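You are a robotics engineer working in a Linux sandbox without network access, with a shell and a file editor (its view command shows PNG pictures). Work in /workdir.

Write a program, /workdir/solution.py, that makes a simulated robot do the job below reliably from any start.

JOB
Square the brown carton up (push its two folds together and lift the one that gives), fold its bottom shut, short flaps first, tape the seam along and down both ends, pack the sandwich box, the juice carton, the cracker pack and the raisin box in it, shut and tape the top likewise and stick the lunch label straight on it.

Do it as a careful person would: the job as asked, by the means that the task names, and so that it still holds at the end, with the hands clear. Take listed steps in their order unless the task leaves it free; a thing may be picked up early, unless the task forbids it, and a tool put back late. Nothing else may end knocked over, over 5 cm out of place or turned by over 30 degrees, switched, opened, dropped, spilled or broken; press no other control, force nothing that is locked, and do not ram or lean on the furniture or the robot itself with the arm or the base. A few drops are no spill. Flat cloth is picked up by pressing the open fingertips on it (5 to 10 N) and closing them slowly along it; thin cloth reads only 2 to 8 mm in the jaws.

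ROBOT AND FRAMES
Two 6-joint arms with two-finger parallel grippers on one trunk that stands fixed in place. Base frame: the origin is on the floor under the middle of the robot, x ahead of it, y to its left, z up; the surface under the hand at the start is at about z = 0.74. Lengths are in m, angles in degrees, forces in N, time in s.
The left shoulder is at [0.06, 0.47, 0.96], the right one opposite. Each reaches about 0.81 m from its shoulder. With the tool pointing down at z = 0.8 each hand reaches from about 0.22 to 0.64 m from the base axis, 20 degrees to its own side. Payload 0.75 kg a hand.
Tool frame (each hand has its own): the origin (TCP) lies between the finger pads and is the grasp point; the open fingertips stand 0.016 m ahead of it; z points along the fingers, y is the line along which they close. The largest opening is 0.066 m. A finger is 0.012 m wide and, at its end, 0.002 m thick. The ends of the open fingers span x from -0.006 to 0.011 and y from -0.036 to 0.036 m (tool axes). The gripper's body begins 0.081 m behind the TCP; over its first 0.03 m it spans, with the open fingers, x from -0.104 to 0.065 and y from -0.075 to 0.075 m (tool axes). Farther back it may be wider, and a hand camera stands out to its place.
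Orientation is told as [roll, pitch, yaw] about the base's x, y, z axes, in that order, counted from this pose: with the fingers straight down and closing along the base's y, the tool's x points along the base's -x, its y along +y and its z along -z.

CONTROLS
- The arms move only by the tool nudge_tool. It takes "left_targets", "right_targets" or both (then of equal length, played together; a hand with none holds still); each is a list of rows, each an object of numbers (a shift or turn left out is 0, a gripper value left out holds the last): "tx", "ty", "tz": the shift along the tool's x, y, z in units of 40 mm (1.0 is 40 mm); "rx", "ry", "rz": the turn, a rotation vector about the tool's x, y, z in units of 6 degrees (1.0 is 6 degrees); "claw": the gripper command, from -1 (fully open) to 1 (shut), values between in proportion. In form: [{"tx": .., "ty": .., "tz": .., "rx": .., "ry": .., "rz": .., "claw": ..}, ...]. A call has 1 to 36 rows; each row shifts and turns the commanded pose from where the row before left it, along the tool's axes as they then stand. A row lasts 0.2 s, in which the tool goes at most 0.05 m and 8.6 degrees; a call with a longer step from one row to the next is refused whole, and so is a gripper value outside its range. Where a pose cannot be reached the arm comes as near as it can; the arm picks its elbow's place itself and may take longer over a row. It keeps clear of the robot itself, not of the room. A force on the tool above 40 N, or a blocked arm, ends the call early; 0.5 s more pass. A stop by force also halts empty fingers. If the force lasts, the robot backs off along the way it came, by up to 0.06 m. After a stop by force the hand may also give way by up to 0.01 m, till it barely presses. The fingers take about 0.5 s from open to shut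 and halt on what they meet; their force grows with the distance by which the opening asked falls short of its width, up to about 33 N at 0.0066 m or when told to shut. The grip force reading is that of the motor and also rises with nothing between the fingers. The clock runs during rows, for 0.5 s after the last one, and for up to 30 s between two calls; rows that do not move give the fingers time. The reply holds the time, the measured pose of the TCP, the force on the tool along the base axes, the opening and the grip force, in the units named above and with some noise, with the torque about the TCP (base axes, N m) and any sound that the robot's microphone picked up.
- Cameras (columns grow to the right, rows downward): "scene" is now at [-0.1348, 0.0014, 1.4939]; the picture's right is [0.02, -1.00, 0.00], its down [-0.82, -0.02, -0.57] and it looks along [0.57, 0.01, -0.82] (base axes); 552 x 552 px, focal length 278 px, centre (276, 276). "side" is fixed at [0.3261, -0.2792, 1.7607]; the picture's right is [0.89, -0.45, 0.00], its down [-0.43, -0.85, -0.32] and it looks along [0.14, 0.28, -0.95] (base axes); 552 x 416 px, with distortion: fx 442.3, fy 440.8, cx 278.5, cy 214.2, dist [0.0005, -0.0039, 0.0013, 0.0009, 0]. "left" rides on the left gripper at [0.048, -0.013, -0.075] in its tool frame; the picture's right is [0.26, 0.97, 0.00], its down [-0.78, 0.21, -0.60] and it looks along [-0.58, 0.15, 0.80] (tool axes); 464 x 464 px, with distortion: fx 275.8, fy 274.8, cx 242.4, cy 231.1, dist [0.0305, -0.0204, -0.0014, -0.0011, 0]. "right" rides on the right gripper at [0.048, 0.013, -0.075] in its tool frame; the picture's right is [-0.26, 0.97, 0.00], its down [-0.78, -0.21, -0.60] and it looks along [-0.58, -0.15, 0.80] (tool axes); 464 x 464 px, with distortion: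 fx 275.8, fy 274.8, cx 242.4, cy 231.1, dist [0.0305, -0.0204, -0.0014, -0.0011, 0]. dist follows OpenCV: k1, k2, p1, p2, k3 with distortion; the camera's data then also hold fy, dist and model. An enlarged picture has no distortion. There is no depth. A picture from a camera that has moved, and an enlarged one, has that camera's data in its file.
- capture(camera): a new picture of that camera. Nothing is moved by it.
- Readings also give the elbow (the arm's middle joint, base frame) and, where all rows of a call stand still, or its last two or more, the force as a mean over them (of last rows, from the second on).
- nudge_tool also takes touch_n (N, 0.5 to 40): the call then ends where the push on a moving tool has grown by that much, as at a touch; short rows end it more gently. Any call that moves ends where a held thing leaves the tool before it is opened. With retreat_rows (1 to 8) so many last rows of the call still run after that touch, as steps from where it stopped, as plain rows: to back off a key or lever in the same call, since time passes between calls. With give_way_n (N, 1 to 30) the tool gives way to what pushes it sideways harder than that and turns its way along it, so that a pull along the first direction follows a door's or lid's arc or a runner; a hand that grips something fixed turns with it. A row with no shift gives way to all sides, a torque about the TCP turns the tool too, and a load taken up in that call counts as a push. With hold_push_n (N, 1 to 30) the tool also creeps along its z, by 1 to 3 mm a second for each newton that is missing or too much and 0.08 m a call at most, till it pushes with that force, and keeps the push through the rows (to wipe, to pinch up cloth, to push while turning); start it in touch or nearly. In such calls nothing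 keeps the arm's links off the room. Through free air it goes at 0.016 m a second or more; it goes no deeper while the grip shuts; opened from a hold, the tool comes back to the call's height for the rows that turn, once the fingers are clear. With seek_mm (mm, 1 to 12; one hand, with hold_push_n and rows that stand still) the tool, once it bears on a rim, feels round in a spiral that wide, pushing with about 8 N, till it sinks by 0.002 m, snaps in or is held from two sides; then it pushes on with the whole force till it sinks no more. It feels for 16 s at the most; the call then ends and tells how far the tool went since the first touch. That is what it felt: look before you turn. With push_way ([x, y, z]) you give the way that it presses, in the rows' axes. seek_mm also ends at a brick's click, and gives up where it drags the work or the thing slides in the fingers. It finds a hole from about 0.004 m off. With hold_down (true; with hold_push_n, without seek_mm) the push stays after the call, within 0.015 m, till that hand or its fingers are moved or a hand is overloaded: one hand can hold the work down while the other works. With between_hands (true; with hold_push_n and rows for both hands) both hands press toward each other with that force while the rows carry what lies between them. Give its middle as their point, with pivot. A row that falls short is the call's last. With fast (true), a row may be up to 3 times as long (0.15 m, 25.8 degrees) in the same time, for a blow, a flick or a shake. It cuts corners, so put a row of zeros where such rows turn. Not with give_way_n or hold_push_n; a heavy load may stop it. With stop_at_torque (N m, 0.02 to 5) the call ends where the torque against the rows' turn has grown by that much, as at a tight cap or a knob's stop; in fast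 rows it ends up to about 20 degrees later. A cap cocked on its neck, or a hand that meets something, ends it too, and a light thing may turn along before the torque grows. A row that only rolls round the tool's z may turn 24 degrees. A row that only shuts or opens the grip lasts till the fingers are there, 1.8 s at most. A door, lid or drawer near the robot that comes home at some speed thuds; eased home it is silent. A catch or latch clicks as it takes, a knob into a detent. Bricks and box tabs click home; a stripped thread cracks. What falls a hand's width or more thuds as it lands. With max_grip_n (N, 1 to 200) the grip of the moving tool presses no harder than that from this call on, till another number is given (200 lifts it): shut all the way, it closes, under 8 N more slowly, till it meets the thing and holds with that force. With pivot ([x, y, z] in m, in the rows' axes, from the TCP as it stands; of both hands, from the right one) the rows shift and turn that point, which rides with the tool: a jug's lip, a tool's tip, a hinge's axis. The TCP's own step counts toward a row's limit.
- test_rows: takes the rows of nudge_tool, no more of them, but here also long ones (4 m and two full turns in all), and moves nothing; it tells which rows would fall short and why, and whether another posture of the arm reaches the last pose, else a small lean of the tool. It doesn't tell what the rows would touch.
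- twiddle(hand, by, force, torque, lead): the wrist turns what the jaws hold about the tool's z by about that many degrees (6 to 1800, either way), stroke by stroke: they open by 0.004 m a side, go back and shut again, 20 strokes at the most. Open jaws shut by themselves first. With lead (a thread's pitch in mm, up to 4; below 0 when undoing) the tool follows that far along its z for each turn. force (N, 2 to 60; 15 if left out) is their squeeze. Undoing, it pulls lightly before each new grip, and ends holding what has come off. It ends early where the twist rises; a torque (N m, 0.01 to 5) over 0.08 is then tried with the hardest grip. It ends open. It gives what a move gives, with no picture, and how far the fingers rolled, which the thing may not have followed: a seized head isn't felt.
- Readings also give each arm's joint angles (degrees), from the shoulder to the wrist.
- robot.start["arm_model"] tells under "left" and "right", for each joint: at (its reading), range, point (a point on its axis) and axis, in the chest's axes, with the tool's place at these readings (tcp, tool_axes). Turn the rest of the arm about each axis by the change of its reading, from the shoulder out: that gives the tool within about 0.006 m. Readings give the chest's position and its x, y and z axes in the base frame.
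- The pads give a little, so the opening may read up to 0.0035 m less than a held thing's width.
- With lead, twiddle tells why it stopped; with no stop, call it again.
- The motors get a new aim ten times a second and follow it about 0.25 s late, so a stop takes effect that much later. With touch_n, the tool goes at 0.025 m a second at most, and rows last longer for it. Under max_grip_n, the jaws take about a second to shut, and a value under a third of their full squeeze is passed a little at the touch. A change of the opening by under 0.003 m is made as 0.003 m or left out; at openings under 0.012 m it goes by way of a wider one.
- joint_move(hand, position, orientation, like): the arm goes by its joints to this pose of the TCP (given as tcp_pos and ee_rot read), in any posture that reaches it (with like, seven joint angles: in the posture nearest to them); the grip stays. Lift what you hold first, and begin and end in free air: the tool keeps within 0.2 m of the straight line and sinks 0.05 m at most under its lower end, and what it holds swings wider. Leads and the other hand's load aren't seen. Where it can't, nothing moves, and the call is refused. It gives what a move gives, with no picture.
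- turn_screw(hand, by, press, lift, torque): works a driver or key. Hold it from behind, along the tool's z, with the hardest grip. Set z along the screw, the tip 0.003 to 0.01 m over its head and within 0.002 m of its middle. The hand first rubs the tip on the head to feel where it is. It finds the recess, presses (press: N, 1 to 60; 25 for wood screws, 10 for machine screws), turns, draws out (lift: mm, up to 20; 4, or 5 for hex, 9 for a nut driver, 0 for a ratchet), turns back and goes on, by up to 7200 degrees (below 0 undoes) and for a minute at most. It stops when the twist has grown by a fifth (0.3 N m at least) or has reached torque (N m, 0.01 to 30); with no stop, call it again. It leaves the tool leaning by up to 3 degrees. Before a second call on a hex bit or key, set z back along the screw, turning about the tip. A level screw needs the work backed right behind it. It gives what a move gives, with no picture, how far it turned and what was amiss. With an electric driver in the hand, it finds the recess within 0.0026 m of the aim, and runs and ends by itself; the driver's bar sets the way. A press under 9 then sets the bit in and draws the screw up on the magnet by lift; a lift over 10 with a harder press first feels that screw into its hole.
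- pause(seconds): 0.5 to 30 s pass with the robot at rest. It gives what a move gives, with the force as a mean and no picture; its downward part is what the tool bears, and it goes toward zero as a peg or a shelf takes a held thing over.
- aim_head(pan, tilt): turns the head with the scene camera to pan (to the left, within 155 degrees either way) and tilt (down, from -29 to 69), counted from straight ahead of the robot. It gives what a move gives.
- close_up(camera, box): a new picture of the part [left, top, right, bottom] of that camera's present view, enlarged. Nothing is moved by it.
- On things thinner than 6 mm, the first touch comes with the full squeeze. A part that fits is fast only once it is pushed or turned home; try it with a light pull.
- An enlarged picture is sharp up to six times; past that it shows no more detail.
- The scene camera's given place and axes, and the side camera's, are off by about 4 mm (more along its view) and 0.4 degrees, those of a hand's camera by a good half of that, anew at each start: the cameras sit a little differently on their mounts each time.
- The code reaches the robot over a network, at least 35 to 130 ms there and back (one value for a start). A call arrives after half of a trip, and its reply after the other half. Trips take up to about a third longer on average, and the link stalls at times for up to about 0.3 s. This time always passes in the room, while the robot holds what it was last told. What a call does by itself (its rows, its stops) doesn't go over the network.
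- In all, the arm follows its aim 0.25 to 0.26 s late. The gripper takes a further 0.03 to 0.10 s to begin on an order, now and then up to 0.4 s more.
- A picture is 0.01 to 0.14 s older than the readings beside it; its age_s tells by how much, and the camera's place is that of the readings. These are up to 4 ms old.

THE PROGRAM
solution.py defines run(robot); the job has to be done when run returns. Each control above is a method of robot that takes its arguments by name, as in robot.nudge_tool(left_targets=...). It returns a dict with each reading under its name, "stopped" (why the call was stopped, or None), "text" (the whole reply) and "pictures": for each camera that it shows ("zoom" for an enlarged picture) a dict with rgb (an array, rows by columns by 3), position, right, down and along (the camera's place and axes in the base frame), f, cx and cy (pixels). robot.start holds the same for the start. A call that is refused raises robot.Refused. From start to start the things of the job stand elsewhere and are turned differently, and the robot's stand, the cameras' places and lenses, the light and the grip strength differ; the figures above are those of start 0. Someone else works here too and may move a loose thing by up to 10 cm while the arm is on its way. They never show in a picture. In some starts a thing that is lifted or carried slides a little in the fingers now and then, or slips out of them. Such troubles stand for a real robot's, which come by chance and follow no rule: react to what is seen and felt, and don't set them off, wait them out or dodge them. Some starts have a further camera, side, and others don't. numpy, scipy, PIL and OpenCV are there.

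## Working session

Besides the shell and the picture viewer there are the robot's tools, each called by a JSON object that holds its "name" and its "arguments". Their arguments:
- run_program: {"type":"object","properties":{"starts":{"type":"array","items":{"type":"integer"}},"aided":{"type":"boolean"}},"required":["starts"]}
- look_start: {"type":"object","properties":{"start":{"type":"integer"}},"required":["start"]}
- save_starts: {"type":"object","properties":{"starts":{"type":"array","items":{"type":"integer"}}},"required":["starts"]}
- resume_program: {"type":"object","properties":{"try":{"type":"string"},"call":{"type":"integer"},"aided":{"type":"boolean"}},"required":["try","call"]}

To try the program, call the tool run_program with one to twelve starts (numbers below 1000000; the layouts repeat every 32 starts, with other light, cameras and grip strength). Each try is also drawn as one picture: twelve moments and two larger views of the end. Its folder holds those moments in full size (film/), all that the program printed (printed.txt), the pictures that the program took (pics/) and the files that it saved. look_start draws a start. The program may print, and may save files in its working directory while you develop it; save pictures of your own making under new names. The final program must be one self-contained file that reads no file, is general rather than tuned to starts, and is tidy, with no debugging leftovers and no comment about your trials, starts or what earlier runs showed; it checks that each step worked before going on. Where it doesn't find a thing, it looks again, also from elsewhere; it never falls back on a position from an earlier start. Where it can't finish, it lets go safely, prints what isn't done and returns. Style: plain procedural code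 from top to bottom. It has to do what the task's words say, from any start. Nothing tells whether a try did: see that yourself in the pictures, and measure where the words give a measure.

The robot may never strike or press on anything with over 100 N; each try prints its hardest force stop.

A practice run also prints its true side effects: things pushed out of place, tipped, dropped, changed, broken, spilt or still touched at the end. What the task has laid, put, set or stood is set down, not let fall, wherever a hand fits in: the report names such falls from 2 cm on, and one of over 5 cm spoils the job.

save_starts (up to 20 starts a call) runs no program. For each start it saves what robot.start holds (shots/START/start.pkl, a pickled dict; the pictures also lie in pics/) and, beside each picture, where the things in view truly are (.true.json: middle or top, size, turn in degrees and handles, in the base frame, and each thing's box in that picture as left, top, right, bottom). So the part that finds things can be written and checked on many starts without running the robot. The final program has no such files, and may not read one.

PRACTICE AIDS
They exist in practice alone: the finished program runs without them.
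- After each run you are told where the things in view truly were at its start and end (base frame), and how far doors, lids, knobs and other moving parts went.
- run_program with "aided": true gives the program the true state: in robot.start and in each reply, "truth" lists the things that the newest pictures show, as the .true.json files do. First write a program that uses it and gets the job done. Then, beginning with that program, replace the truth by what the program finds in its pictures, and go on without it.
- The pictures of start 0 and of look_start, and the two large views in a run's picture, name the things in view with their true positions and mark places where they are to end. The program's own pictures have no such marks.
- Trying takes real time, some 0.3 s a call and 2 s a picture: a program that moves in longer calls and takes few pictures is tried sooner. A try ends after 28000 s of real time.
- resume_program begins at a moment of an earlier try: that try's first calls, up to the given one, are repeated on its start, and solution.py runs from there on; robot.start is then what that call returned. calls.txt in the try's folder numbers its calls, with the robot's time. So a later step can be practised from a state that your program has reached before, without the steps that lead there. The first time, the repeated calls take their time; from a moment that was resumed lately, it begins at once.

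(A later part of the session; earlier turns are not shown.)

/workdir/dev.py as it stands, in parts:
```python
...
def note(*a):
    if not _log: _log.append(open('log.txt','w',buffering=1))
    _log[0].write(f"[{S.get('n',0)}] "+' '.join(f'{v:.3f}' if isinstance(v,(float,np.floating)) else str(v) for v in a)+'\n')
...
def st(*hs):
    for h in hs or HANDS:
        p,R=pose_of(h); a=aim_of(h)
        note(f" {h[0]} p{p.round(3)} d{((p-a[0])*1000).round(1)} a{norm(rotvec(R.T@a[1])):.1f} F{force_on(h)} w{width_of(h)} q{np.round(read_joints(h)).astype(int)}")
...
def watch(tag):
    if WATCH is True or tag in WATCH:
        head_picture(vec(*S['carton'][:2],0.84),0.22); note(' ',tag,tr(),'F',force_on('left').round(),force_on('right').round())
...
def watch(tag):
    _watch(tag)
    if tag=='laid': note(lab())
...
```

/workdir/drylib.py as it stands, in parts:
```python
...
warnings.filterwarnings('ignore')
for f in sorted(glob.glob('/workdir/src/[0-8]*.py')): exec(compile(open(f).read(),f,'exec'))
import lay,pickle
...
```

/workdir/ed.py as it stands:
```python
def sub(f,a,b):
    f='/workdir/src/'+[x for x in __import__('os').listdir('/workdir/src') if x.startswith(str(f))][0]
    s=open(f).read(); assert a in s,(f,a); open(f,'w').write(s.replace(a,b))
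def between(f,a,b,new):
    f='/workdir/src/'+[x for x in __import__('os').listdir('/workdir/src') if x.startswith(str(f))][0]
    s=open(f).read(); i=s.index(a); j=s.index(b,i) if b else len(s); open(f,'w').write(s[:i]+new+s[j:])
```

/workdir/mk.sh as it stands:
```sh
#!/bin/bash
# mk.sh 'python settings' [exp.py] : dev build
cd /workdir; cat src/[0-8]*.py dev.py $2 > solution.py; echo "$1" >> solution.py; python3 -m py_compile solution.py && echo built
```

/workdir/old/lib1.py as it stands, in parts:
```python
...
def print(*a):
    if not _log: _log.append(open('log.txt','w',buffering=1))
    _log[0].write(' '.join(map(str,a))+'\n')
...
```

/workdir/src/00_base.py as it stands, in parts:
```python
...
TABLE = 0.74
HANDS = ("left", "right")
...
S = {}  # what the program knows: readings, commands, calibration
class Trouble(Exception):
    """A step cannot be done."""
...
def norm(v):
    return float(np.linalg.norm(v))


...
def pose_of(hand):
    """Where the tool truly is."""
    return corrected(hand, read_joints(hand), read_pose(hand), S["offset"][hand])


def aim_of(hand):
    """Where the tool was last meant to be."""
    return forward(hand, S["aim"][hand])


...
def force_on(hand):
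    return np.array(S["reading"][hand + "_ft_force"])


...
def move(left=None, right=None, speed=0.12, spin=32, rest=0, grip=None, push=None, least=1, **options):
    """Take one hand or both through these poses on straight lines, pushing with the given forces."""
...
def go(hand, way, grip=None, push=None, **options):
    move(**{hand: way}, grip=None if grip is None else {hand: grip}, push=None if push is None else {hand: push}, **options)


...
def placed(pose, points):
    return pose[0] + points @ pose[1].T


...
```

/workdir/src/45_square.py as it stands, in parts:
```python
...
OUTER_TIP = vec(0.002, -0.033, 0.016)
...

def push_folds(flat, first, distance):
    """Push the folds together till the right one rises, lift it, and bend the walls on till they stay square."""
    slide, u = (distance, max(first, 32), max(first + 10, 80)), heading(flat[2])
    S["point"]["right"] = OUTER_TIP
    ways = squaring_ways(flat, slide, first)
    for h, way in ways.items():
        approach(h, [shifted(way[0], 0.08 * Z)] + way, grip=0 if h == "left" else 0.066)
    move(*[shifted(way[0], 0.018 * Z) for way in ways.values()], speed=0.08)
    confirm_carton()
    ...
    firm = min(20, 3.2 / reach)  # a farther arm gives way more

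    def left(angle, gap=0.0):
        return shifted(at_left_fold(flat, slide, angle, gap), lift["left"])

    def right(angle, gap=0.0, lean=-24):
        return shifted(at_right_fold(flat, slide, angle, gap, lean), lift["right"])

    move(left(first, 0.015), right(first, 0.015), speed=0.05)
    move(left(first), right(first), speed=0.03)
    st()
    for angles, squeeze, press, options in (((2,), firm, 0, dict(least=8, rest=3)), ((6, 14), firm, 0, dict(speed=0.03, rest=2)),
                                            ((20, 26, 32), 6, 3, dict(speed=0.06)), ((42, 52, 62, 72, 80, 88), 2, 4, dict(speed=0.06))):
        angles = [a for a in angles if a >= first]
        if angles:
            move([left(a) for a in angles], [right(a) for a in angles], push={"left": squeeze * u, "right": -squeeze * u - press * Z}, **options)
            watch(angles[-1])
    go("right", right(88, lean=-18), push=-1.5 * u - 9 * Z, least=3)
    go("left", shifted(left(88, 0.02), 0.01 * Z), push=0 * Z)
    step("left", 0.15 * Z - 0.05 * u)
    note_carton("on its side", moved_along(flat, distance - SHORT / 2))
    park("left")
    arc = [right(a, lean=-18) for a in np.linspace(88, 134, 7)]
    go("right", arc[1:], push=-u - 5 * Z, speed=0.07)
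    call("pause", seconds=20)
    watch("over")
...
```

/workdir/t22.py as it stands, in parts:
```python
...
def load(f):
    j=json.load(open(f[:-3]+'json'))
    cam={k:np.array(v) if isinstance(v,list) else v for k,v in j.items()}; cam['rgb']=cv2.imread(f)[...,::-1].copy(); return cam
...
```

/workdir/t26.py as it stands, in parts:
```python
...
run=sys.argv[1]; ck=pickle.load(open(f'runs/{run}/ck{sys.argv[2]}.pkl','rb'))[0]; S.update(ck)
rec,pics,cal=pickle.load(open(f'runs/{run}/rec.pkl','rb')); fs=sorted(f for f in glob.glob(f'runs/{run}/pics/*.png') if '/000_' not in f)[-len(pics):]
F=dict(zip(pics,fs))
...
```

View /workdir/v/a.png

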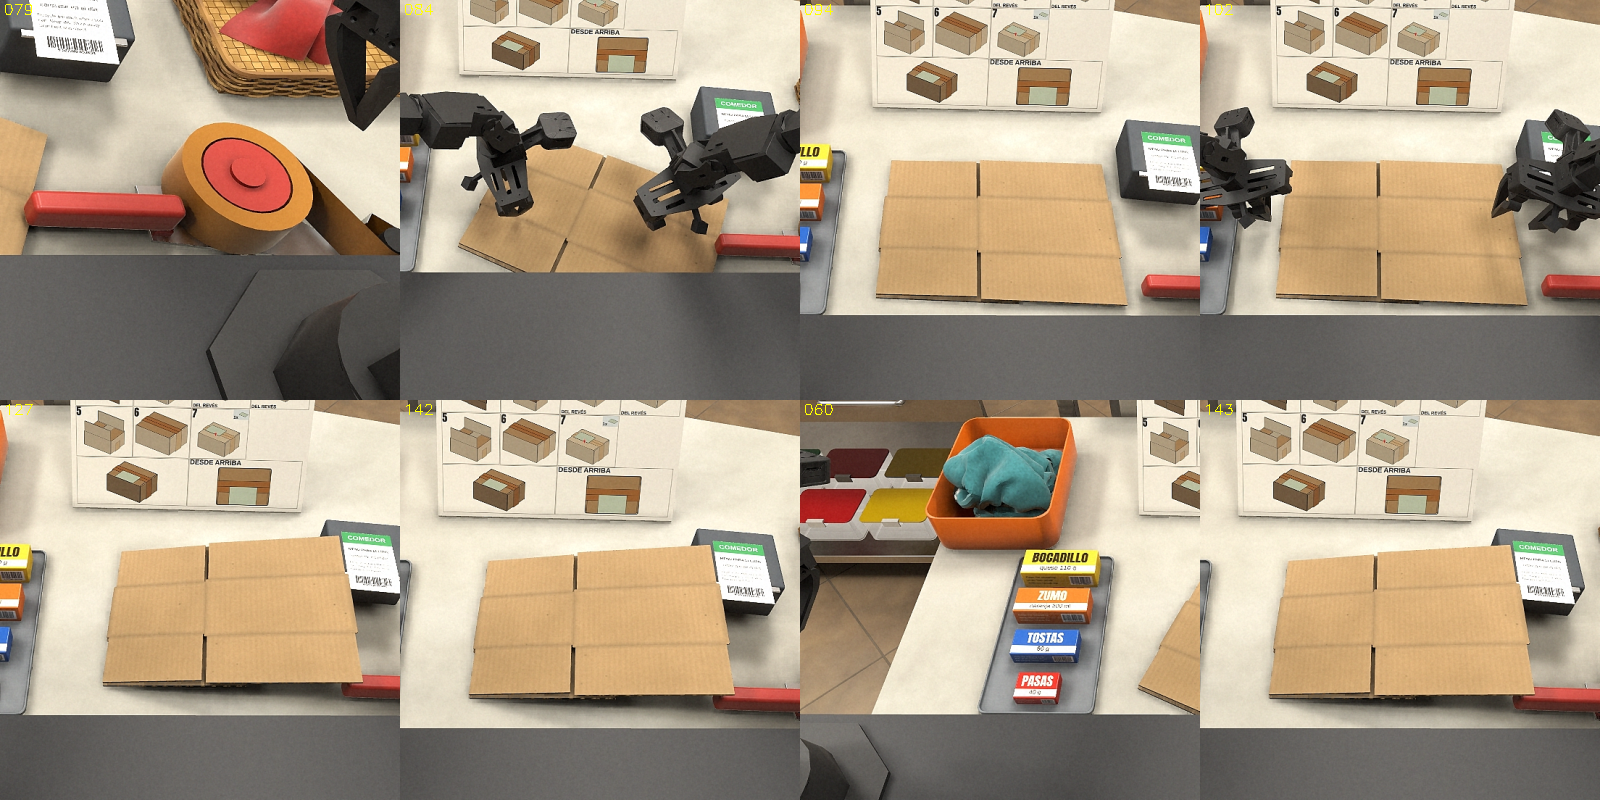

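```bash
cd /workdir && cat dev.py; cat lg.sh; cat ed.py; ./mk.sh "RESUME=('108_start133',1);UNTIL=2;WATCH=True"
```

```text
# ---- development helpers
import pickle, json, time, traceback, warnings, os
warnings.filterwarnings('ignore')
np.set_printoptions(precision=3, suppress=True, linewidth=200)
class Abort(Exception): pass
TIMING=False; PATIENCE=100
_log=[]; TR={}; RESUME=None; UNTIL=None; WATCH=('down','laid')
def note(*a):
    if not _log: _log.append(open('log.txt','w',buffering=1))
    _log[0].write(f"[{S.get('n',0)}] "+' '.join(f'{v:.3f}' if isinstance(v,(float,np.floating)) else str(v) for v in a)+'\n')
_call=call
def call(name,**k):
    S['n']=S.get('n',0)+1
    t0=time.time(); c0=S['reading'].get('clock',0)
    try: r=_call(name,**k)
    except Trouble:
        if time.time()-t0>200: note('SLOW broken',name); raise Abort()
        raise
    dt,ds=time.time()-t0,r.get('clock',c0)-c0
    if TIMING: note('   ',name,f'real {dt:.1f} sim {ds:.1f}')
    if dt>45 and dt>20*ds:
        note('SLOW',name,round(dt),round(ds,1)); S['slow']=S.get('slow',0)+dt
        if S['slow']>PATIENCE: raise Abort()
    _truth(r)
    if r.get('stopped'): note('STOP',r['stopped'][:130])
    for line in r.get('text','').split('\n'):
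        if 'out of reach' in line or 'sound' in line or 'heard' in line or 'microphone' in line: note(line[:150])
    if name in('nudge_tool','pause','joint_move'): S.setdefault('rec',[]).append((S['n'],dict(S['sent']),dict(S['aim']),{k:v for k,v in r.items() if k not in('text','pictures','truth')}))
    for c,p in (r.get('pictures') or {}).items():
        if name in('close_up','capture'): S.setdefault('pics',{})[S['n']]=(dict({k:v for k,v in p.items() if k!='rgb'},cam=c),r.get('truth'),{h:read_joints(h) for h in HANDS})
    return r
def _truth(r):
    t=r.get('truth')
    if t:
        for x in (t['things'] if isinstance(t,dict) else t): TR[x['name'].replace('brown carton ','')]=dict(x,n=S.get('n',0))
def st(*hs):
    for h in hs or HANDS:
        p,R=pose_of(h); a=aim_of(h)
        note(f" {h[0]} p{p.round(3)} d{((p-a[0])*1000).round(1)} a{norm(rotvec(R.T@a[1])):.1f} F{force_on(h)} w{width_of(h)} q{np.round(read_joints(h)).astype(int)}")
def tr():
    if 'brown carton' not in TR: return ''
    c=TR['brown carton']; n=max(x['n'] for x in TR.values())
    s=' '.join(f"{''.join(w[0] for w in k.split())}={t['now']:.0f}" for k,t in sorted(TR.items()) if 'now' in t and t['n']>=n and abs(t['now'])>0.9 and k not in('back wall',))
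    m=(vec(*c['centre'])+TR['back wall']['centre'])/2 if 'back wall' in TR else vec(*c['centre'])
    return f"| m{m} y{c.get('yaw')} t{c.get('tilt')} {s}"
def watch(tag):
    if WATCH is True or tag in WATCH:
        head_picture(vec(*S['carton'][:2],0.84),0.22); note(' ',tag,tr(),'F',force_on('left').round(),force_on('right').round())
def seen(cam,fits):
    fits=sorted(fits,key=lambda f:-f[0]); l,stance,x=fits[0]; rival=[round(l-f[0]) for f in fits if f[1]!=stance][:1]
    note('seen',stance,x[:2],x[2:].round().astype(int),round(mismatch(cam,carton_shape(stance,x)),2),*rival,tr())
def gun_truth(t,Rguess):
    c=vec(*t['centre']); d=unit(vec(*t['handles'][0])-c); zg=Rguess[:,2]; zg=unit(zg-d*(zg@d)); d0=unit(vec(-0.093,-0.017,0))
    return c,np.column_stack([d,np.cross(zg,d),zg])@np.column_stack([d0,np.cross(Z,d0),Z]).T
def wg(tag):
    if not(WATCH is True or tag in WATCH): return
    head_picture(vec(*S['carton'][:2],0.9),0.3); t=TR['red tape gun']; tool=pose_of('right'); g=gun_truth(t,tool[1]@hanging()[1]); h=compose(inverse(tool),g)
    f=TR['brown carton']; R=rz(wrap(f['yaw']+28,180)-28); m=vec(*f['centre']); m=m+R[:,1]*0.077*np.sign((vec(*S['carton'][:2],0)-m)@R[:,1]); gc=compose(inverse((m+LID*Z,R)),g)
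    note(f" {tag} roller {(placed(gc,ROLLER)*1000).round()} lean {atand(gc[1][0,0],-gc[1][2,0]):.0f} skew {np.degrees(np.arcsin(gc[1][1,0])):.0f} al {atand(h[1][2,0],h[1][0,0]):.0f} side {np.degrees(np.arcsin(h[1][1,0])):.0f} F {(force_on('right')@R).round()} m {m[:2]}")
def seen_gun(pose):
    g=TR.get('red tape gun')
    if g: note('  gun err',((pose[0]-g['centre'])*1000).round(),'tilt',g['tilt'],round(90-np.degrees(np.arccos(abs(pose[1][2,0])))))
_see_to=see_to
def see_to(f,*a):
    k=S['job']=S.get('job',-1)+1
    if UNTIL is not None and k>=UNTIL: raise Trouble('until')
    pickle.dump(({n:v for n,v in S.items() if n not in('robot','rec','pics')},TR),open(f'ck{k}.pkl','wb'))
    note(f"== {k} {f.__name__} {' '.join(v for v in a if isinstance(v,str))} t={S['reading'].get('clock',0):.0f} cpu={time.process_time():.0f}")
    _see_to(f,*a)
_begin=begin
def begin(robot):
    _begin(robot)
    if RESUME:
        s,t=pickle.load(open(f'/workdir/runs/{RESUME[0]}/ck{RESUME[1]}.pkl','rb')); S.update(s); S.setdefault('without',{}); S.setdefault('done',[]); S.setdefault('doubts',[]); S.setdefault('drags',0); S.setdefault('misses',0); TR.update(t); S['job']-=1
        del JOB[:RESUME[1]]
_run=run
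def run(robot):
    try: _run(robot)
    except Abort: note('abort')
    except Exception: note(traceback.format_exc()[-900:])
    note(f"== end t={S['reading'].get('clock',0):.0f} cpu={time.process_time():.0f}")
    pickle.dump((S.get('rec'),S.get('pics'),(S['head'],S['offset'],S['mount'])),open('rec.pkl','wb'))
_withdraw=withdraw
def withdraw():
    if UNTIL is None or S['job']<UNTIL: _withdraw()
def lab():
    t=TR.get('lunch label'); f=TR['brown carton']; R=rz(wrap(f['yaw']+28,180)-28); m=vec(*f['centre']); m=m+R[:,1]*0.077*np.sign((vec(*S['carton'][:2],0)-m)@R[:,1])
    return f"label {(((vec(*t['centre'])-m)@R)*1000).round()} yaw {wrap(t['yaw']+90-f['yaw'],180)} {t.get('tilt')} {t.get('foot_top_z')} n{t['n']}" if t else ''
_watch=watch
def watch(tag):
    _watch(tag)
    if tag=='laid': note(lab())
def sway(carton,x):
    gun=compose(pose_of('right'),compose(hanging(x[0]),(vec(x[1]+0.009,0,-x[2]-0.003),np.eye(3)))); g2=compose(pose_of('right'),hanging(x[0]))
    note('sway',(placed(compose(inverse(carton),gun),ROLLER)*1000).round(),(placed(compose(inverse(carton),g2),ROLLER)*1000).round()[1])
#!/bin/bash
# lg.sh run fromjob [width]
d=$(ls -d /workdir/runs/*${1} | tail -1); awk "/== ${2:-0} /{f=1} f" $d/log.txt | sed -E 's/  */ /g; s/\[ /[/g; s/ \]/]/g; s/([^0-9])0\.([0-9])/\1.\2/g; s/([0-9])\.0?([] ])/\1\2/g; s/([0-9][0-9]\.[0-9])[0-9]+/\1/g' | cut -c1-${3:-190}
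def sub(f,a,b):
    f='/workdir/src/'+[x for x in __import__('os').listdir('/workdir/src') if x.startswith(str(f))][0]
    s=open(f).read(); assert a in s,(f,a); open(f,'w').write(s.replace(a,b))
def between(f,a,b,new):
    f='/workdir/src/'+[x for x in __import__('os').listdir('/workdir/src') if x.startswith(str(f))][0]
    s=open(f).read(); i=s.index(a); j=s.index(b,i) if b else len(s); open(f,'w').write(s[:i]+new+s[j:])
built
```

{"name": "resume_program", "arguments": {"try": "108_start133", "call": 60, "aided": true}}

```text
start 133: the program ran to its end; ended at 220 s after 53 calls; force stops 0; side effects: none; picture: runs/109_start133/film.png
truly, at the start (base frame, m): brown carton middle [0.331, -0.054, 0.742], turned -115.0 degrees; sandwich box middle [0.475, 0.236, 0.764], turned -90.0 degrees; brown carton inside top [0.291, -0.035, 0.819], turned -115.0 degrees; juice carton middle [0.397, 0.237, 0.763], turned -90.0 degrees; cracker pack middle [0.324, 0.237, 0.758], turned -90.0 degrees; raisin box middle [0.254, 0.238, 0.755], turned -90.0 degrees; lunch label middle [0.438, -0.364, 0.815], turned -97.0 degrees; lunch tray middle [0.367, 0.237, 0.745], turned -90.0 degrees; brown carton back wall middle [0.267, -0.19, 0.751], turned to 178.0 degrees (shut 90.0, open 0.0); brown carton back top flap middle [0.347, -0.228, 0.751], turned to 0.0 degrees (shut 90.0, open 0.0); brown carton left wall middle [0.344, -0.027, 0.749], turned to 2.0 degrees (shut 90.0, open 0.0); brown carton front top flap middle [0.411, -0.092, 0.742], turned to 0.0 degrees (shut 90.0, open 0.0); brown carton left top flap middle [0.421, -0.063, 0.749], turned to 0.0 degrees (shut 90.0, open 0.0); brown carton back bottom flap middle [0.187, -0.152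, 0.751], turned to 0.0 degrees (shut 90.0, open 0.0); brown carton front bottom flap middle [0.251, -0.016, 0.742], turned to 0.0 degrees (shut 90.0, open 0.0); brown carton left bottom flap middle [0.267, 0.009, 0.749], turned to 0.0 degrees (shut 90.0, open 0.0)
truly, at the end (base frame, m): brown carton middle [0.361, -0.146, 0.742], turned -93.0 degrees; sandwich box middle [0.475, 0.236, 0.764], turned -90.0 degrees; brown carton inside top [0.316, -0.144, 0.818], turned -93.0 degrees; juice carton middle [0.397, 0.237, 0.763], turned -90.0 degrees; cracker pack middle [0.324, 0.237, 0.758], turned -90.0 degrees; raisin box middle [0.254, 0.238, 0.755], turned -90.0 degrees; lunch label middle [0.438, -0.364, 0.815], turned -97.0 degrees; red tape gun middle [0.263, -0.446, 0.769], turned -92.0 degrees; brown carton right bottom flap middle [0.271, -0.25, 0.818], turned to 0.0 degrees (shut 90.0, open 0.0); brown carton right wall middle [0.356, -0.254, 0.819], turned to 88.6 degrees (shut 90.0, open 0.0); brown carton back bottom flap middle [0.272, -0.145, 0.895], turned to 0.0 degrees (shut 90.0, open 0.0); brown carton back wall middle [0.361, -0.149, 0.895], turned to 91.4 degrees (shut 90.0, open 0.0); brown carton right top flap middle [0.441, -0.258, 0.818], turned to -0.1 degrees (shut 90.0, open 0.0); label feeder middle [0.463, -0.367, 0.777], turned -97.0 degrees; lunch tray middle [0.367, 0.237, 0.745], turned -90.0 degrees; brown carton back top flap middle [0.449, -0.153, 0.895], turned to 0.5 degrees (shut 90.0, open 0.0)
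truly, parts that move: brown carton back wall turns from 90 (shut) to 0 (open) degrees: 178 at the start, 45 to 178 on the way, 91.4 at the end; brown carton back top flap turns from 90 (shut) to 0 (open) degrees: 0 at the start, 0 to 0.5 on the way, 0.5 at the end; brown carton left wall turns from 90 (shut) to 0 (open) degrees: 2 at the start, 2 to 135 on the way, 88.6 at the end; brown carton front top flap turns from 90 (shut) to 0 (open) degrees: 0 at the start, 0 to 0.1 on the way, 0.1 at the end; brown carton left top flap turns from 90 (shut) to 0 (open) degrees: 0 at the start, 0 to 0 on the way, 0 at the end; brown carton back bottom flap turns from 90 (shut) to 0 (open) degrees: 0 at the start, 0 to 0 on the way, 0 at the end; brown carton front bottom flap turns from 90 (shut) to 0 (open) degrees: 0 at the start, 0 to 0.1 on the way, 0.1 at the end; brown carton left bottom flap turns from 90 (shut) to 0 (open) degrees: 0 at the start, 0 to 0.3 on the way, 0.3 at the end
Stopped, since until. Not done: stand it bottom up; fold the short bottom flaps; turn it for taping; fold the long bottom flaps; tape the bottom; lay it on its end; stand it upright; pack the sandwich box; pack the juice carton; pack the cracker pack; pack the raisin box; fold the short top flaps; turn it for taping; fold the long top flaps; tape the top; stick the label on
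```

```bash
cd /workdir && ./lg.sh 109_start133 1 170 | sed -n 18,40p; cat drylib.py | head -30; cat > t28.py <<'E'
import pickle,glob,sys,re,numpy as np
exec(''.join(open(f).read() for f in sorted(glob.glob('src/[0-8]*.py'))))
np.set_printoptions(precision=1,suppress=True,linewidth=200)
for run in sorted(glob.glob('runs/10[3678]_*'))+sorted(glob.glob('runs/09[5-9]_*'))+sorted(glob.glob('runs/10[012]_*')):
    try: rec,pics,(head,off,mount)=pickle.load(open(run+'/rec.pkl','rb')); log=open(run+'/log.txt').read().split('\n')
    except Exception: continue
    S['offset']=off; R={n:(s,a,r) for n,s,a,r in rec}
    for i,l in enumerate(log):
        if ' l p[' in l and 'table' in log[i-1] and 'table' in log[i-2]:
            n=int(l[1:l.index(']')]); out=[]
            for k in range(0,5):
                if n+k not in R: break
                s,a,r=R[n+k]; S['reading']=r; S['aim']=a
                pl,pr=placed(pose_of('left'),0.016*Z),placed(pose_of('right'),OUTER_TIP)
                al,ar=placed(aim_of('left'),0.016*Z),placed(aim_of('right'),OUTER_TIP)
                out.append(f"{1000*norm(pl-pr):.0f}/{1000*norm(al-ar):.0f} z{1000*(pl[2]-TABLE):.0f},{1000*(pr[2]-TABLE):.0f} F{force_on('left')[1]:.0f},{force_on('right')[1]:.0f}")
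            nxt=[x for x in log[i:i+8] if 'seen' in x or 'STOP' in x][:1]
            print(run[5:].replace('_start',':'),' | '.join(out),re.findall(r'rw=\d+|STOP',nxt[0]) if nxt else '')
E
python3 t28.py
```

```text
[84] confirm [0 0 0] 0
[88] table 1.300 [-7.2 8.6 13.8]
[91] table 2.700 [-6.7 -5.3 16.4]
[93] l p[.365 .088 .759] d[1.3 1.3 .1] a.4 F[-5.4 6.2 3.5] w.0 q[47 35 104 23 21 28]
[93] r p[.346 -.256 .777] d[-.2 -1.5 -1.4] a.3 F[-4.6 -3.9 2.8] w.0661 q[29 18 135 65 13 -28]
[95] 2 | m[.367 -.097 .748] y-92 t0 lw=3 F [-2 22 -1] [2 -18 -2]
[97] 14 | m[.368 -.096 .764] y-92 t1 lw=16 F [0 20 0] [1 -18 -2]
[99] 32 | m[.362 -.086 .783] y-92 t0 lw=31 F [7 -3 -9] [0 -6 -6]
[101] 88 | m[.362 -.146 .824] y-93 t3 lw=91 rw=91 F [0 0 2] [-4 -6 3]
[108] over | m[.365 -.09 .796] y-92 t0 lw=135 rw=135 F [1 -0 -0] [-2 -2 3]
[113] seen on its side [.351 -.148] [-93 2 0 0 0 0] .020 | m[.361 -.147 .819] y-93 t0 rw=89
[113] == end t=220 cpu=7
# offline run of the planner on the true layouts, with the seeing mocked
import sys,glob,time,warnings,traceback
warnings.filterwarnings('ignore')
for f in sorted(glob.glob('/workdir/src/[0-8]*.py')): exec(compile(open(f).read(),f,'exec'))
import lay,pickle
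np.set_printoptions(precision=3,suppress=True,linewidth=200)
EDGE={10:0.35,6:0.296,15:0.3,23:0.28}
OUT=[]
def note(*a):
    if a[0]=='place': OUT.append(f"{a[1]} {a[2]}")
    if a[0]=='gun' and a[1]: OUT.append(f'gunlean {a[1]}')
    if a[0]=="hold": OUT.append(f"hold {a[1][0]} {[float(v) for v in a[2]]} {a[3]}")
    if a[0]=='room': OUT.append(f'room {a[1]:.3f}')
    if a[0]=='slid': OUT.append(f'slid {a[1]}')
    if a[0]=='grasps': OUT.append(str(round(a[1],1)))
wg=watch=seen=seen_gun=tape_pictures=st=lambda *a:None
class Fake:
    class Refused(Exception): pass
    def __getattr__(s,name):
        def f(**k):
            r=dict(S['reading']); r.update(stopped=None,text='')
            rows=max(len(k.get('left_targets',[])),len(k.get('right_targets',[]))); r['clock']+=rows*0.2+0.6+k.get('seconds',0)
            for h in HANDS:
                q=S['aim'][h]-S['offset'][h]; p,R=forward(h,q)
                r[h+'_joint angles']=np.insert(q,2,0); r[h+'_tcp_pos']=p; r[h+'_ee_rot']=Rotation.from_matrix(R@DOWN).as_euler('xyz',degrees=True)
            return r
        return f
head_picture=hand_picture=lambda *a:dict(right=X,down=Y)
NOW={}
def see_carton(*stances):
103:102 362/360 z4,9 F6,-5 | 360/360 z5,11 F18,-16 | 357/357 z6,43 F17,-19 | 349/346 z7,82 F-2,-6 | 261/258 z12,155 F1,-7 ['rw=91']
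103:48 364/360 z5,10 F5,-4 | 362/360 z7,12 F21,-21 | 360/357 z7,41 F20,-21 | 351/345 z6,83 F-0,-7 | 259/257 z13,155 F-0,-6 ['rw=91']
103:50 363/360 z4,10 F4,-5 | 362/360 z5,11 F20,-20 | 360/358 z6,42 F18,-22 | 350/346 z7,84 F-1,-6 | 260/258 z13,156 F1,-7 ['rw=90']
103:52 363/360 z5,8 F6,-4 | 359/360 z6,10 F18,-21 | 356/357 z7,42 F17,-20 | 347/345 z7,82 F-3,-5 | 261/257 z13,154 F2,-6 ['rw=90']
103:53 362/360 z3,9 F5,-5 | 358/360 z5,10 F15,-17 | 356/357 z5,43 F16,-18 | 348/346 z6,82 F-2,-5 | 261/258 z12,155 F0,-7 ['rw=90']
103:64 364/360 z6,8 F8,-3 | 362/360 z8,9 F21,-18 | 359/357 z8,42 F21,-19 | 350/345 z6,82 F-4,-6 | 258/256 z15,154 F-0,-6 ['rw=90']
106:106 363/360 z6,12 F7,-4 | 290/360 z12,14 F-1,1 | 285/357 z13,44 F-1,0 | 316/346 z11,82 F-9,1 | 246/258 z21,152 F-4,-3 []
106:106 363/360 z5,11 F7,-2 | 358/360 z5,11 F13,-14 | 356/357 z6,41 F14,-13 | 348/346 z4,82 F-5,-6 | 259/258 z15,155 F-2,-5 ['rw=90']
106:67 362/360 z5,11 F2,-5 | 360/360 z6,12 F19,-14 | 358/357 z7,42 F18,-18 | 349/346 z8,81 F2,-5 | 259/258 z14,155 F0,-7 ['rw=92']
106:71 362/360 z5,9 F6,-3 | 360/360 z7,10 F19,-19 | 357/357 z7,41 F20,-20 | 349/345 z5,83 F-2,-6 | 258/257 z15,154 F0,-6 ['rw=90']
106:72 363/360 z4,10 F5,-4 | 361/360 z6,12 F16,-19 | 359/357 z6,43 F16,-17 | 350/346 z5,83 F-1,-5 | 263/258 z12,156 F2,-7 ['rw=90']
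106:73 364/360 z4,10 F6,-3 | 359/360 z5,12 F19,-19 | 357/357 z6,43 F19,-19 | 349/346 z5,82 F-3,-4 | 260/258 z13,155 F0,-7 ['rw=90']
106:77 363/360 z3,10 F5,-5 | 358/360 z5,12 F20,-18 | 356/357 z6,44 F17,-18 | 348/346 z7,82 F-1,-5 | 259/258 z14,156 F-0,-7 ['rw=92']
107:106 364/360 z5,11 F8,-2 | 358/360 z6,11 F11,-14 | 356/358 z7,41 F12,-15 | 349/346 z4,82 F-4,-4 | 258/258 z17,155 F-2,-5 ['rw=90']
107:81 363/360 z6,8 F5,-5 | 363/360 z6,9 F20,-19 | 360/357 z7,39 F18,-18 | 350/345 z7,80 F-0,-5 | 258/256 z15,153 F1,-6 ['rw=90']
107:83 362/360 z3,9 F4,-4 | 361/360 z3,11 F22,-19 | 359/357 z4,42 F20,-19 | 349/346 z6,82 F0,-6 | 259/258 z12,155 F2,-7 ['rw=90']
107:86 363/360 z8,10 F4,-4 | 361/360 z9,12 F16,-18 | 358/357 z10,41 F16,-16 | 349/345 z8,83 F-0,-6 | 258/257 z17,155 F1,-7 ['rw=92']
107:88 363/360 z6,10 F5,-4 | 361/360 z7,13 F20,-24 | 359/357 z8,43 F18,-19 | 350/345 z8,82 F0,-5 | 257/256 z17,155 F1,-7 ['rw=91']
107:90 364/360 z3,10 F5,-5 | 360/360 z4,12 F20,-20 | 358/358 z5,43 F22,-18 | 348/346 z6,82 F0,-6 | 260/259 z13,156 F-0,-8 ['rw=90']
108:129 363/360 z6,11 F3,-5 | 361/360 z7,13 F20,-21 | 358/357 z7,42 F19,-19 | 350/346 z8,81 F1,-5 | 261/258 z14,156 F1,-7 ['rw=92']
108:130 364/360 z5,10 F5,-4 | 362/360 z6,12 F22,-22 | 360/358 z7,43 F21,-21 | 351/346 z5,85 F-3,-6 | 260/258 z14,157 F0,-7 ['rw=91']
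108:131 362/360 z5,10 F3,-6 | 360/360 z6,12 F21,-22 | 358/357 z7,41 F18,-17 | 349/346 z8,80 F2,-4 | 260/258 z13,155 F0,-7 ['rw=91']
108:133 362/360 z4,9 F6,-4 | 359/360 z6,10 F20,-18 | 359/358 z6,42 F19,-20 | 360/346 z4,82 F1,-10 | 362/259 z2,147 F-3,-2 ['STOP']
108:133 362/360 z5,9 F6,-4 | 359/360 z8,11 F18,-19 | 356/358 z8,44 F16,-19 | 348/346 z5,84 F-2,-5 | 260/259 z14,155 F0,-6 ['rw=89']
108:134 364/360 z4,9 F4,-4 | 360/360 z5,11 F21,-21 | 357/357 z6,43 F19,-20 | 348/345 z8,81 F-2,-6 | 260/257 z13,154 F-0,-8 ['rw=90']
108:91 362/360 z1,10 F5,-4 | 360/360 z3,10 F21,-18 | 358/357 z3,41 F20,-19 | 348/346 z5,81 F-0,-5 | 258/258 z12,153 F-0,-7 ['rw=90']Traceback (most recent call last):
  File "/workdir/t28.py", line 7, in <module>
    S['offset']=off; R={n:(s,a,r) for n,s,a,r in rec}
                                                 ^^^
TypeError: 'NoneType' object is not iterable
```

```bash
cd /workdir && cat > _e.py <<'E'
from ed import *
between('45','    move(left(first, 0.015), right(first, 0.015), speed=0.05)','    go("right", right(88, lean=-18)','''    def bend(angles, squeeze, press, **options):
        angles = [a for a in angles if a >= first]
        if angles:
            move([left(a) for a in angles], [right(a) for a in angles], push={"left": squeeze * u, "right": -squeeze * u - press * Z}, **options)
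            watch(angles[-1])
            note("span", round(1000 * (span(pose_of) - span(aim_of))))
        if span(pose_of) < span(aim_of) - 0.025:
            raise Trouble("a finger has slipped off its fold")

    move(left(first, 0.015), right(first, 0.015), speed=0.05)
    move(left(first), right(first), speed=0.03)
    st()
    bend((2,), firm, 0, least=8, rest=3)
    bend((6, 14), firm, 0, speed=0.03, rest=2)
    bend((20, 26, 32), 6, 3, speed=0.06)
    if first < 5 and span(pose_of) > span(aim_of) + 0.0095:
        bend((14, first), 10, 0, speed=0.05)
        raise Trouble("the carton has come up flat")
    bend((42, 52, 62, 72, 80, 88), 2, 4, speed=0.06)
''')
sub('45','def push_folds(','''def span(pose):
    """The distance between the hands' working points."""
    return norm(np.subtract(*[placed(pose(h), S["point"][h]) for h in HANDS]))


def push_folds(''')
E
python3 _e.py && ./mk.sh "WATCH=()" && cat src/50_shut.py
```

```text
built


# ------------------------------------------------------------------ folding


def on_short_flap(carton, hand, angle, gap=0.0055):
    """The shut fingertips on the outside of this hand's short flap, folded so far."""
    s, lean = -SIDE[hand], np.interp(angle, (0, 90, 145), (35, 27, 18))
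    point = vec(-0.105 * s, 0.006, SHORT_RIM + 0.0015) + ry(s * angle) @ vec(-gap * s, 0, 0.06)
    return compose(carton, tip_at(point, axes(vec(s * sind(lean), 0.08, -cosd(lean)), x=-Y)))


def creasing_ways(carton, most):
    return {h: [on_short_flap(carton, h, 0, 0.035)] + [on_short_flap(carton, h, a) for a in np.linspace(0, most, 5)] for h in HANDS}


def creasing_cost(carton, most):
    """How hard it is to fold the short flaps here, and then to take the carton by its near flap."""
    return strains(creasing_ways(carton, most)) + strain("right", [compose(carton, NEAR_FLAP[1])])


def fold_short_flaps(stance):
    carton = see_standing(stance, -90)
    if min(S["flaps"][:2]) > 62:
        return True
    most = 130 if stance == "upright" else 140
    for h, way in creasing_ways(carton, most).items():
        approach(h, way, grip=0)
    confirm_carton()
    move(*[[on_short_flap(carton, h, a) for a in range(0, most + 1, 10)] for h in HANDS], speed=0.07)
    call("pause", seconds=13)
    watch("creasing")
    move(*[[on_short_flap(carton, h, a, 0.012) for a in range(most - 10, 40, -15)] for h in HANDS], speed=0.08)
    move(*[shifted(aim_of(h), 0.05 * Z + 0.03 * SIDE[h] * carton[1][:, 0]) for h in HANDS])
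    S["flaps"][:2] = 78


def on_long_flap(carton, hand, angle):
    """The side of the shut fingers on the edge of this hand's long flap, folded so far."""
    s, lean = -SIDE[hand], np.interp(angle, (30, 70, 88), (91, 76, 66))
    R = axes(vec(0, -s * sind(lean), -cosd(lean)), x=s * Z)
    edge = vec(-0.02 * s, 0.075 * s, LONG_RIM) + rx(s * angle) @ vec(0, 0.004 * s, 0.076)
    return compose(carton, (edge - R @ vec(-0.0096 * s, 0, 0.002), R))


def on_both_short_flaps(carton, height):
    return compose(carton, tip_at(vec(0, -0.015, LONG_RIM + height), axes(0.36 * Y - Z, x=Y - 0.17 * X)))


def across_seam(carton, along, across, height=0.0):
    """The left hand's shut fingers lying on the long flaps."""
    R = axes(heading(-72, 71), x=Z)
    return compose(carton, (vec(along, across, LONG_RIM + 0.003 + height) - R @ vec(-0.006, 0, 0.016), R))


def taping_cost(x, level):
    """How hard it is to fold the long flaps, to tape them and to do the next step with the carton here."""
    carton, held = lying(x, level), hanging()
    cost = cramped(x, 0.055) + strains({h: [on_long_flap(carton, h, a) for a in (0, 45, 88)] for h in HANDS})
    cost += strain("right", [compose(carton, NEAR_FLAP[0])]) + strain("right", [on_both_short_flaps(carton, z) for z in (0.1, 0)])
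    cost += strain("left", [across_seam(carton, 0, -0.04, 0.06), across_seam(carton, 0, -0.032), across_seam(carton, 0.02, 0.045)])
    way = taping_way(carton, held)
    gun = np.vstack([placed(compose(pose, held), GUN_POINTS) for pose in way])
    cost += strain("right", way) + lack(gap_to(gun, BODY), 0.02) + crowding(gun, 0.02, ("carton", "gun", "gun handle"))
    cost += lack(room_for_gun(gun_rest(), carton), 0.015)
    if level == ON_BOTTOM:
        return cost + strain("right", labelling_way(carton)[::5])
    return cost + strains({h: [compose(lying(x - (0, 0, 90), level), clamping(h, SECOND_ROLL, 0.015))] for h in HANDS})


def shift_carton(goal):
    """Slide the standing carton to this place: by an open flap, or else between both hands."""
    frames = [standing(x) for x in bowed_way(S["carton"], goal, lambda x: cramped(x, 0.05) / 4)]
    if S["flaps"][2] < 15:
        way = min(([compose(frame, grasp) for frame in frames] for grasp in NEAR_FLAP), key=lambda way: strain("right", way))
        approach("right", [shifted(way[0], 0.07 * Z)] + way, grip=0.04)
        pinch_flap("right", way[0])
        go("right", way, spin=25)
        jaws("right", 0.03)
        step("right", 0.06 * Z)
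    else:
        holds = [([(p, R @ rz(yaw)) for p, R in frames], (half, vec(0, aside, 0.015), 0, 20))
                 for yaw, half in ((0, END), (-90, FLANK)) for aside in (0, 0.03, -0.03)]
        carry_carton(*min(holds, key=lambda hold: strains(clamp_ways(*hold))))
    note_carton(S["stance"], goal, S["skew"], S["flaps"])


def turn_for_taping(stance, slack=1.5):
    level = see_standing(stance, -60)[0][2]
    here = taping_cost(S["carton"], level)
    note("here", here)
    if here < slack:
        return True
    goal = best_place(lambda x: taping_cost(x, level), vec(max(TAPING_PLACE[0], S["edge"] + 0.06), *TAPING_PLACE[1:]), (0.02, 0.02, 6))
    if norm((S["carton"] - goal) * (1, 1, 0.0025)) < 0.012 or here < taping_cost(goal, level) + slack:
        return True
    shift_carton(goal)


def fold_long_flaps(stance):
    if not turn_for_taping(stance, 10):
        return False
    if min(S["flaps"][2:]) > 38:
        return True
    carton = standing()
    w, loose = carton[1][:, 1], max(S["flaps"][2:]) < 25
    left, right = ([on_long_flap(carton, h, max(a, first - 5)) for a in range(0, 89, 8)] for h, first in zip(HANDS, S["flaps"][:1:-1]))
    approach("left", [shifted(left[0], 0.03 * Z + 0.03 * w)] + left, grip=0)
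    if loose:
        approach("right", [on_both_short_flaps(carton, z) for z in (0.1, 0)], grip=0.066)
        go("right", on_both_short_flaps(carton, 0.03))
        confirm_carton()
        go("right", on_both_short_flaps(carton, -0.016), speed=0.04)
    go("left", shifted(left[0], 0.008 * Z), speed=0.06)
    go("left", left[:2], speed=0.04, push=-6 * Z - 1.5 * w)
    go("left", left[2:7], speed=0.05, push=-8 * Z)
    watch("48")
    if loose:
        go("right", [shifted(on_both_short_flaps(carton, z), -out * w) for z, out in ((0.04, 0.015), (0.11, 0.04))])
    go("left", left[7:], speed=0.04)
    approach("right", [shifted(right[0], 0.03 * Z - 0.03 * w)] + right, grip=0)
    go("right", shifted(right[0], 0.008 * Z), speed=0.06)
    go("right", right[:2], speed=0.04, push=-6 * Z + 1.5 * w)
    go("right", right[2:6], speed=0.05, push=-8 * Z)
    watch("40")
    go("left", [on_long_flap(carton, "left", a) for a in (75, 60, 45)], speed=0.05, push=0 * Z)
    step("left", 0.04 * Z + 0.03 * w)
    go("right", right[6:], speed=0.04)
    call("pause", seconds=6)
    go("right", [on_long_flap(carton, "right", a) for a in (75, 60, 45)], speed=0.05, push=0 * Z)
    step("right", 0.04 * Z - 0.05 * w)
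    S["flaps"][:] = 88, 88, 52, 52
```

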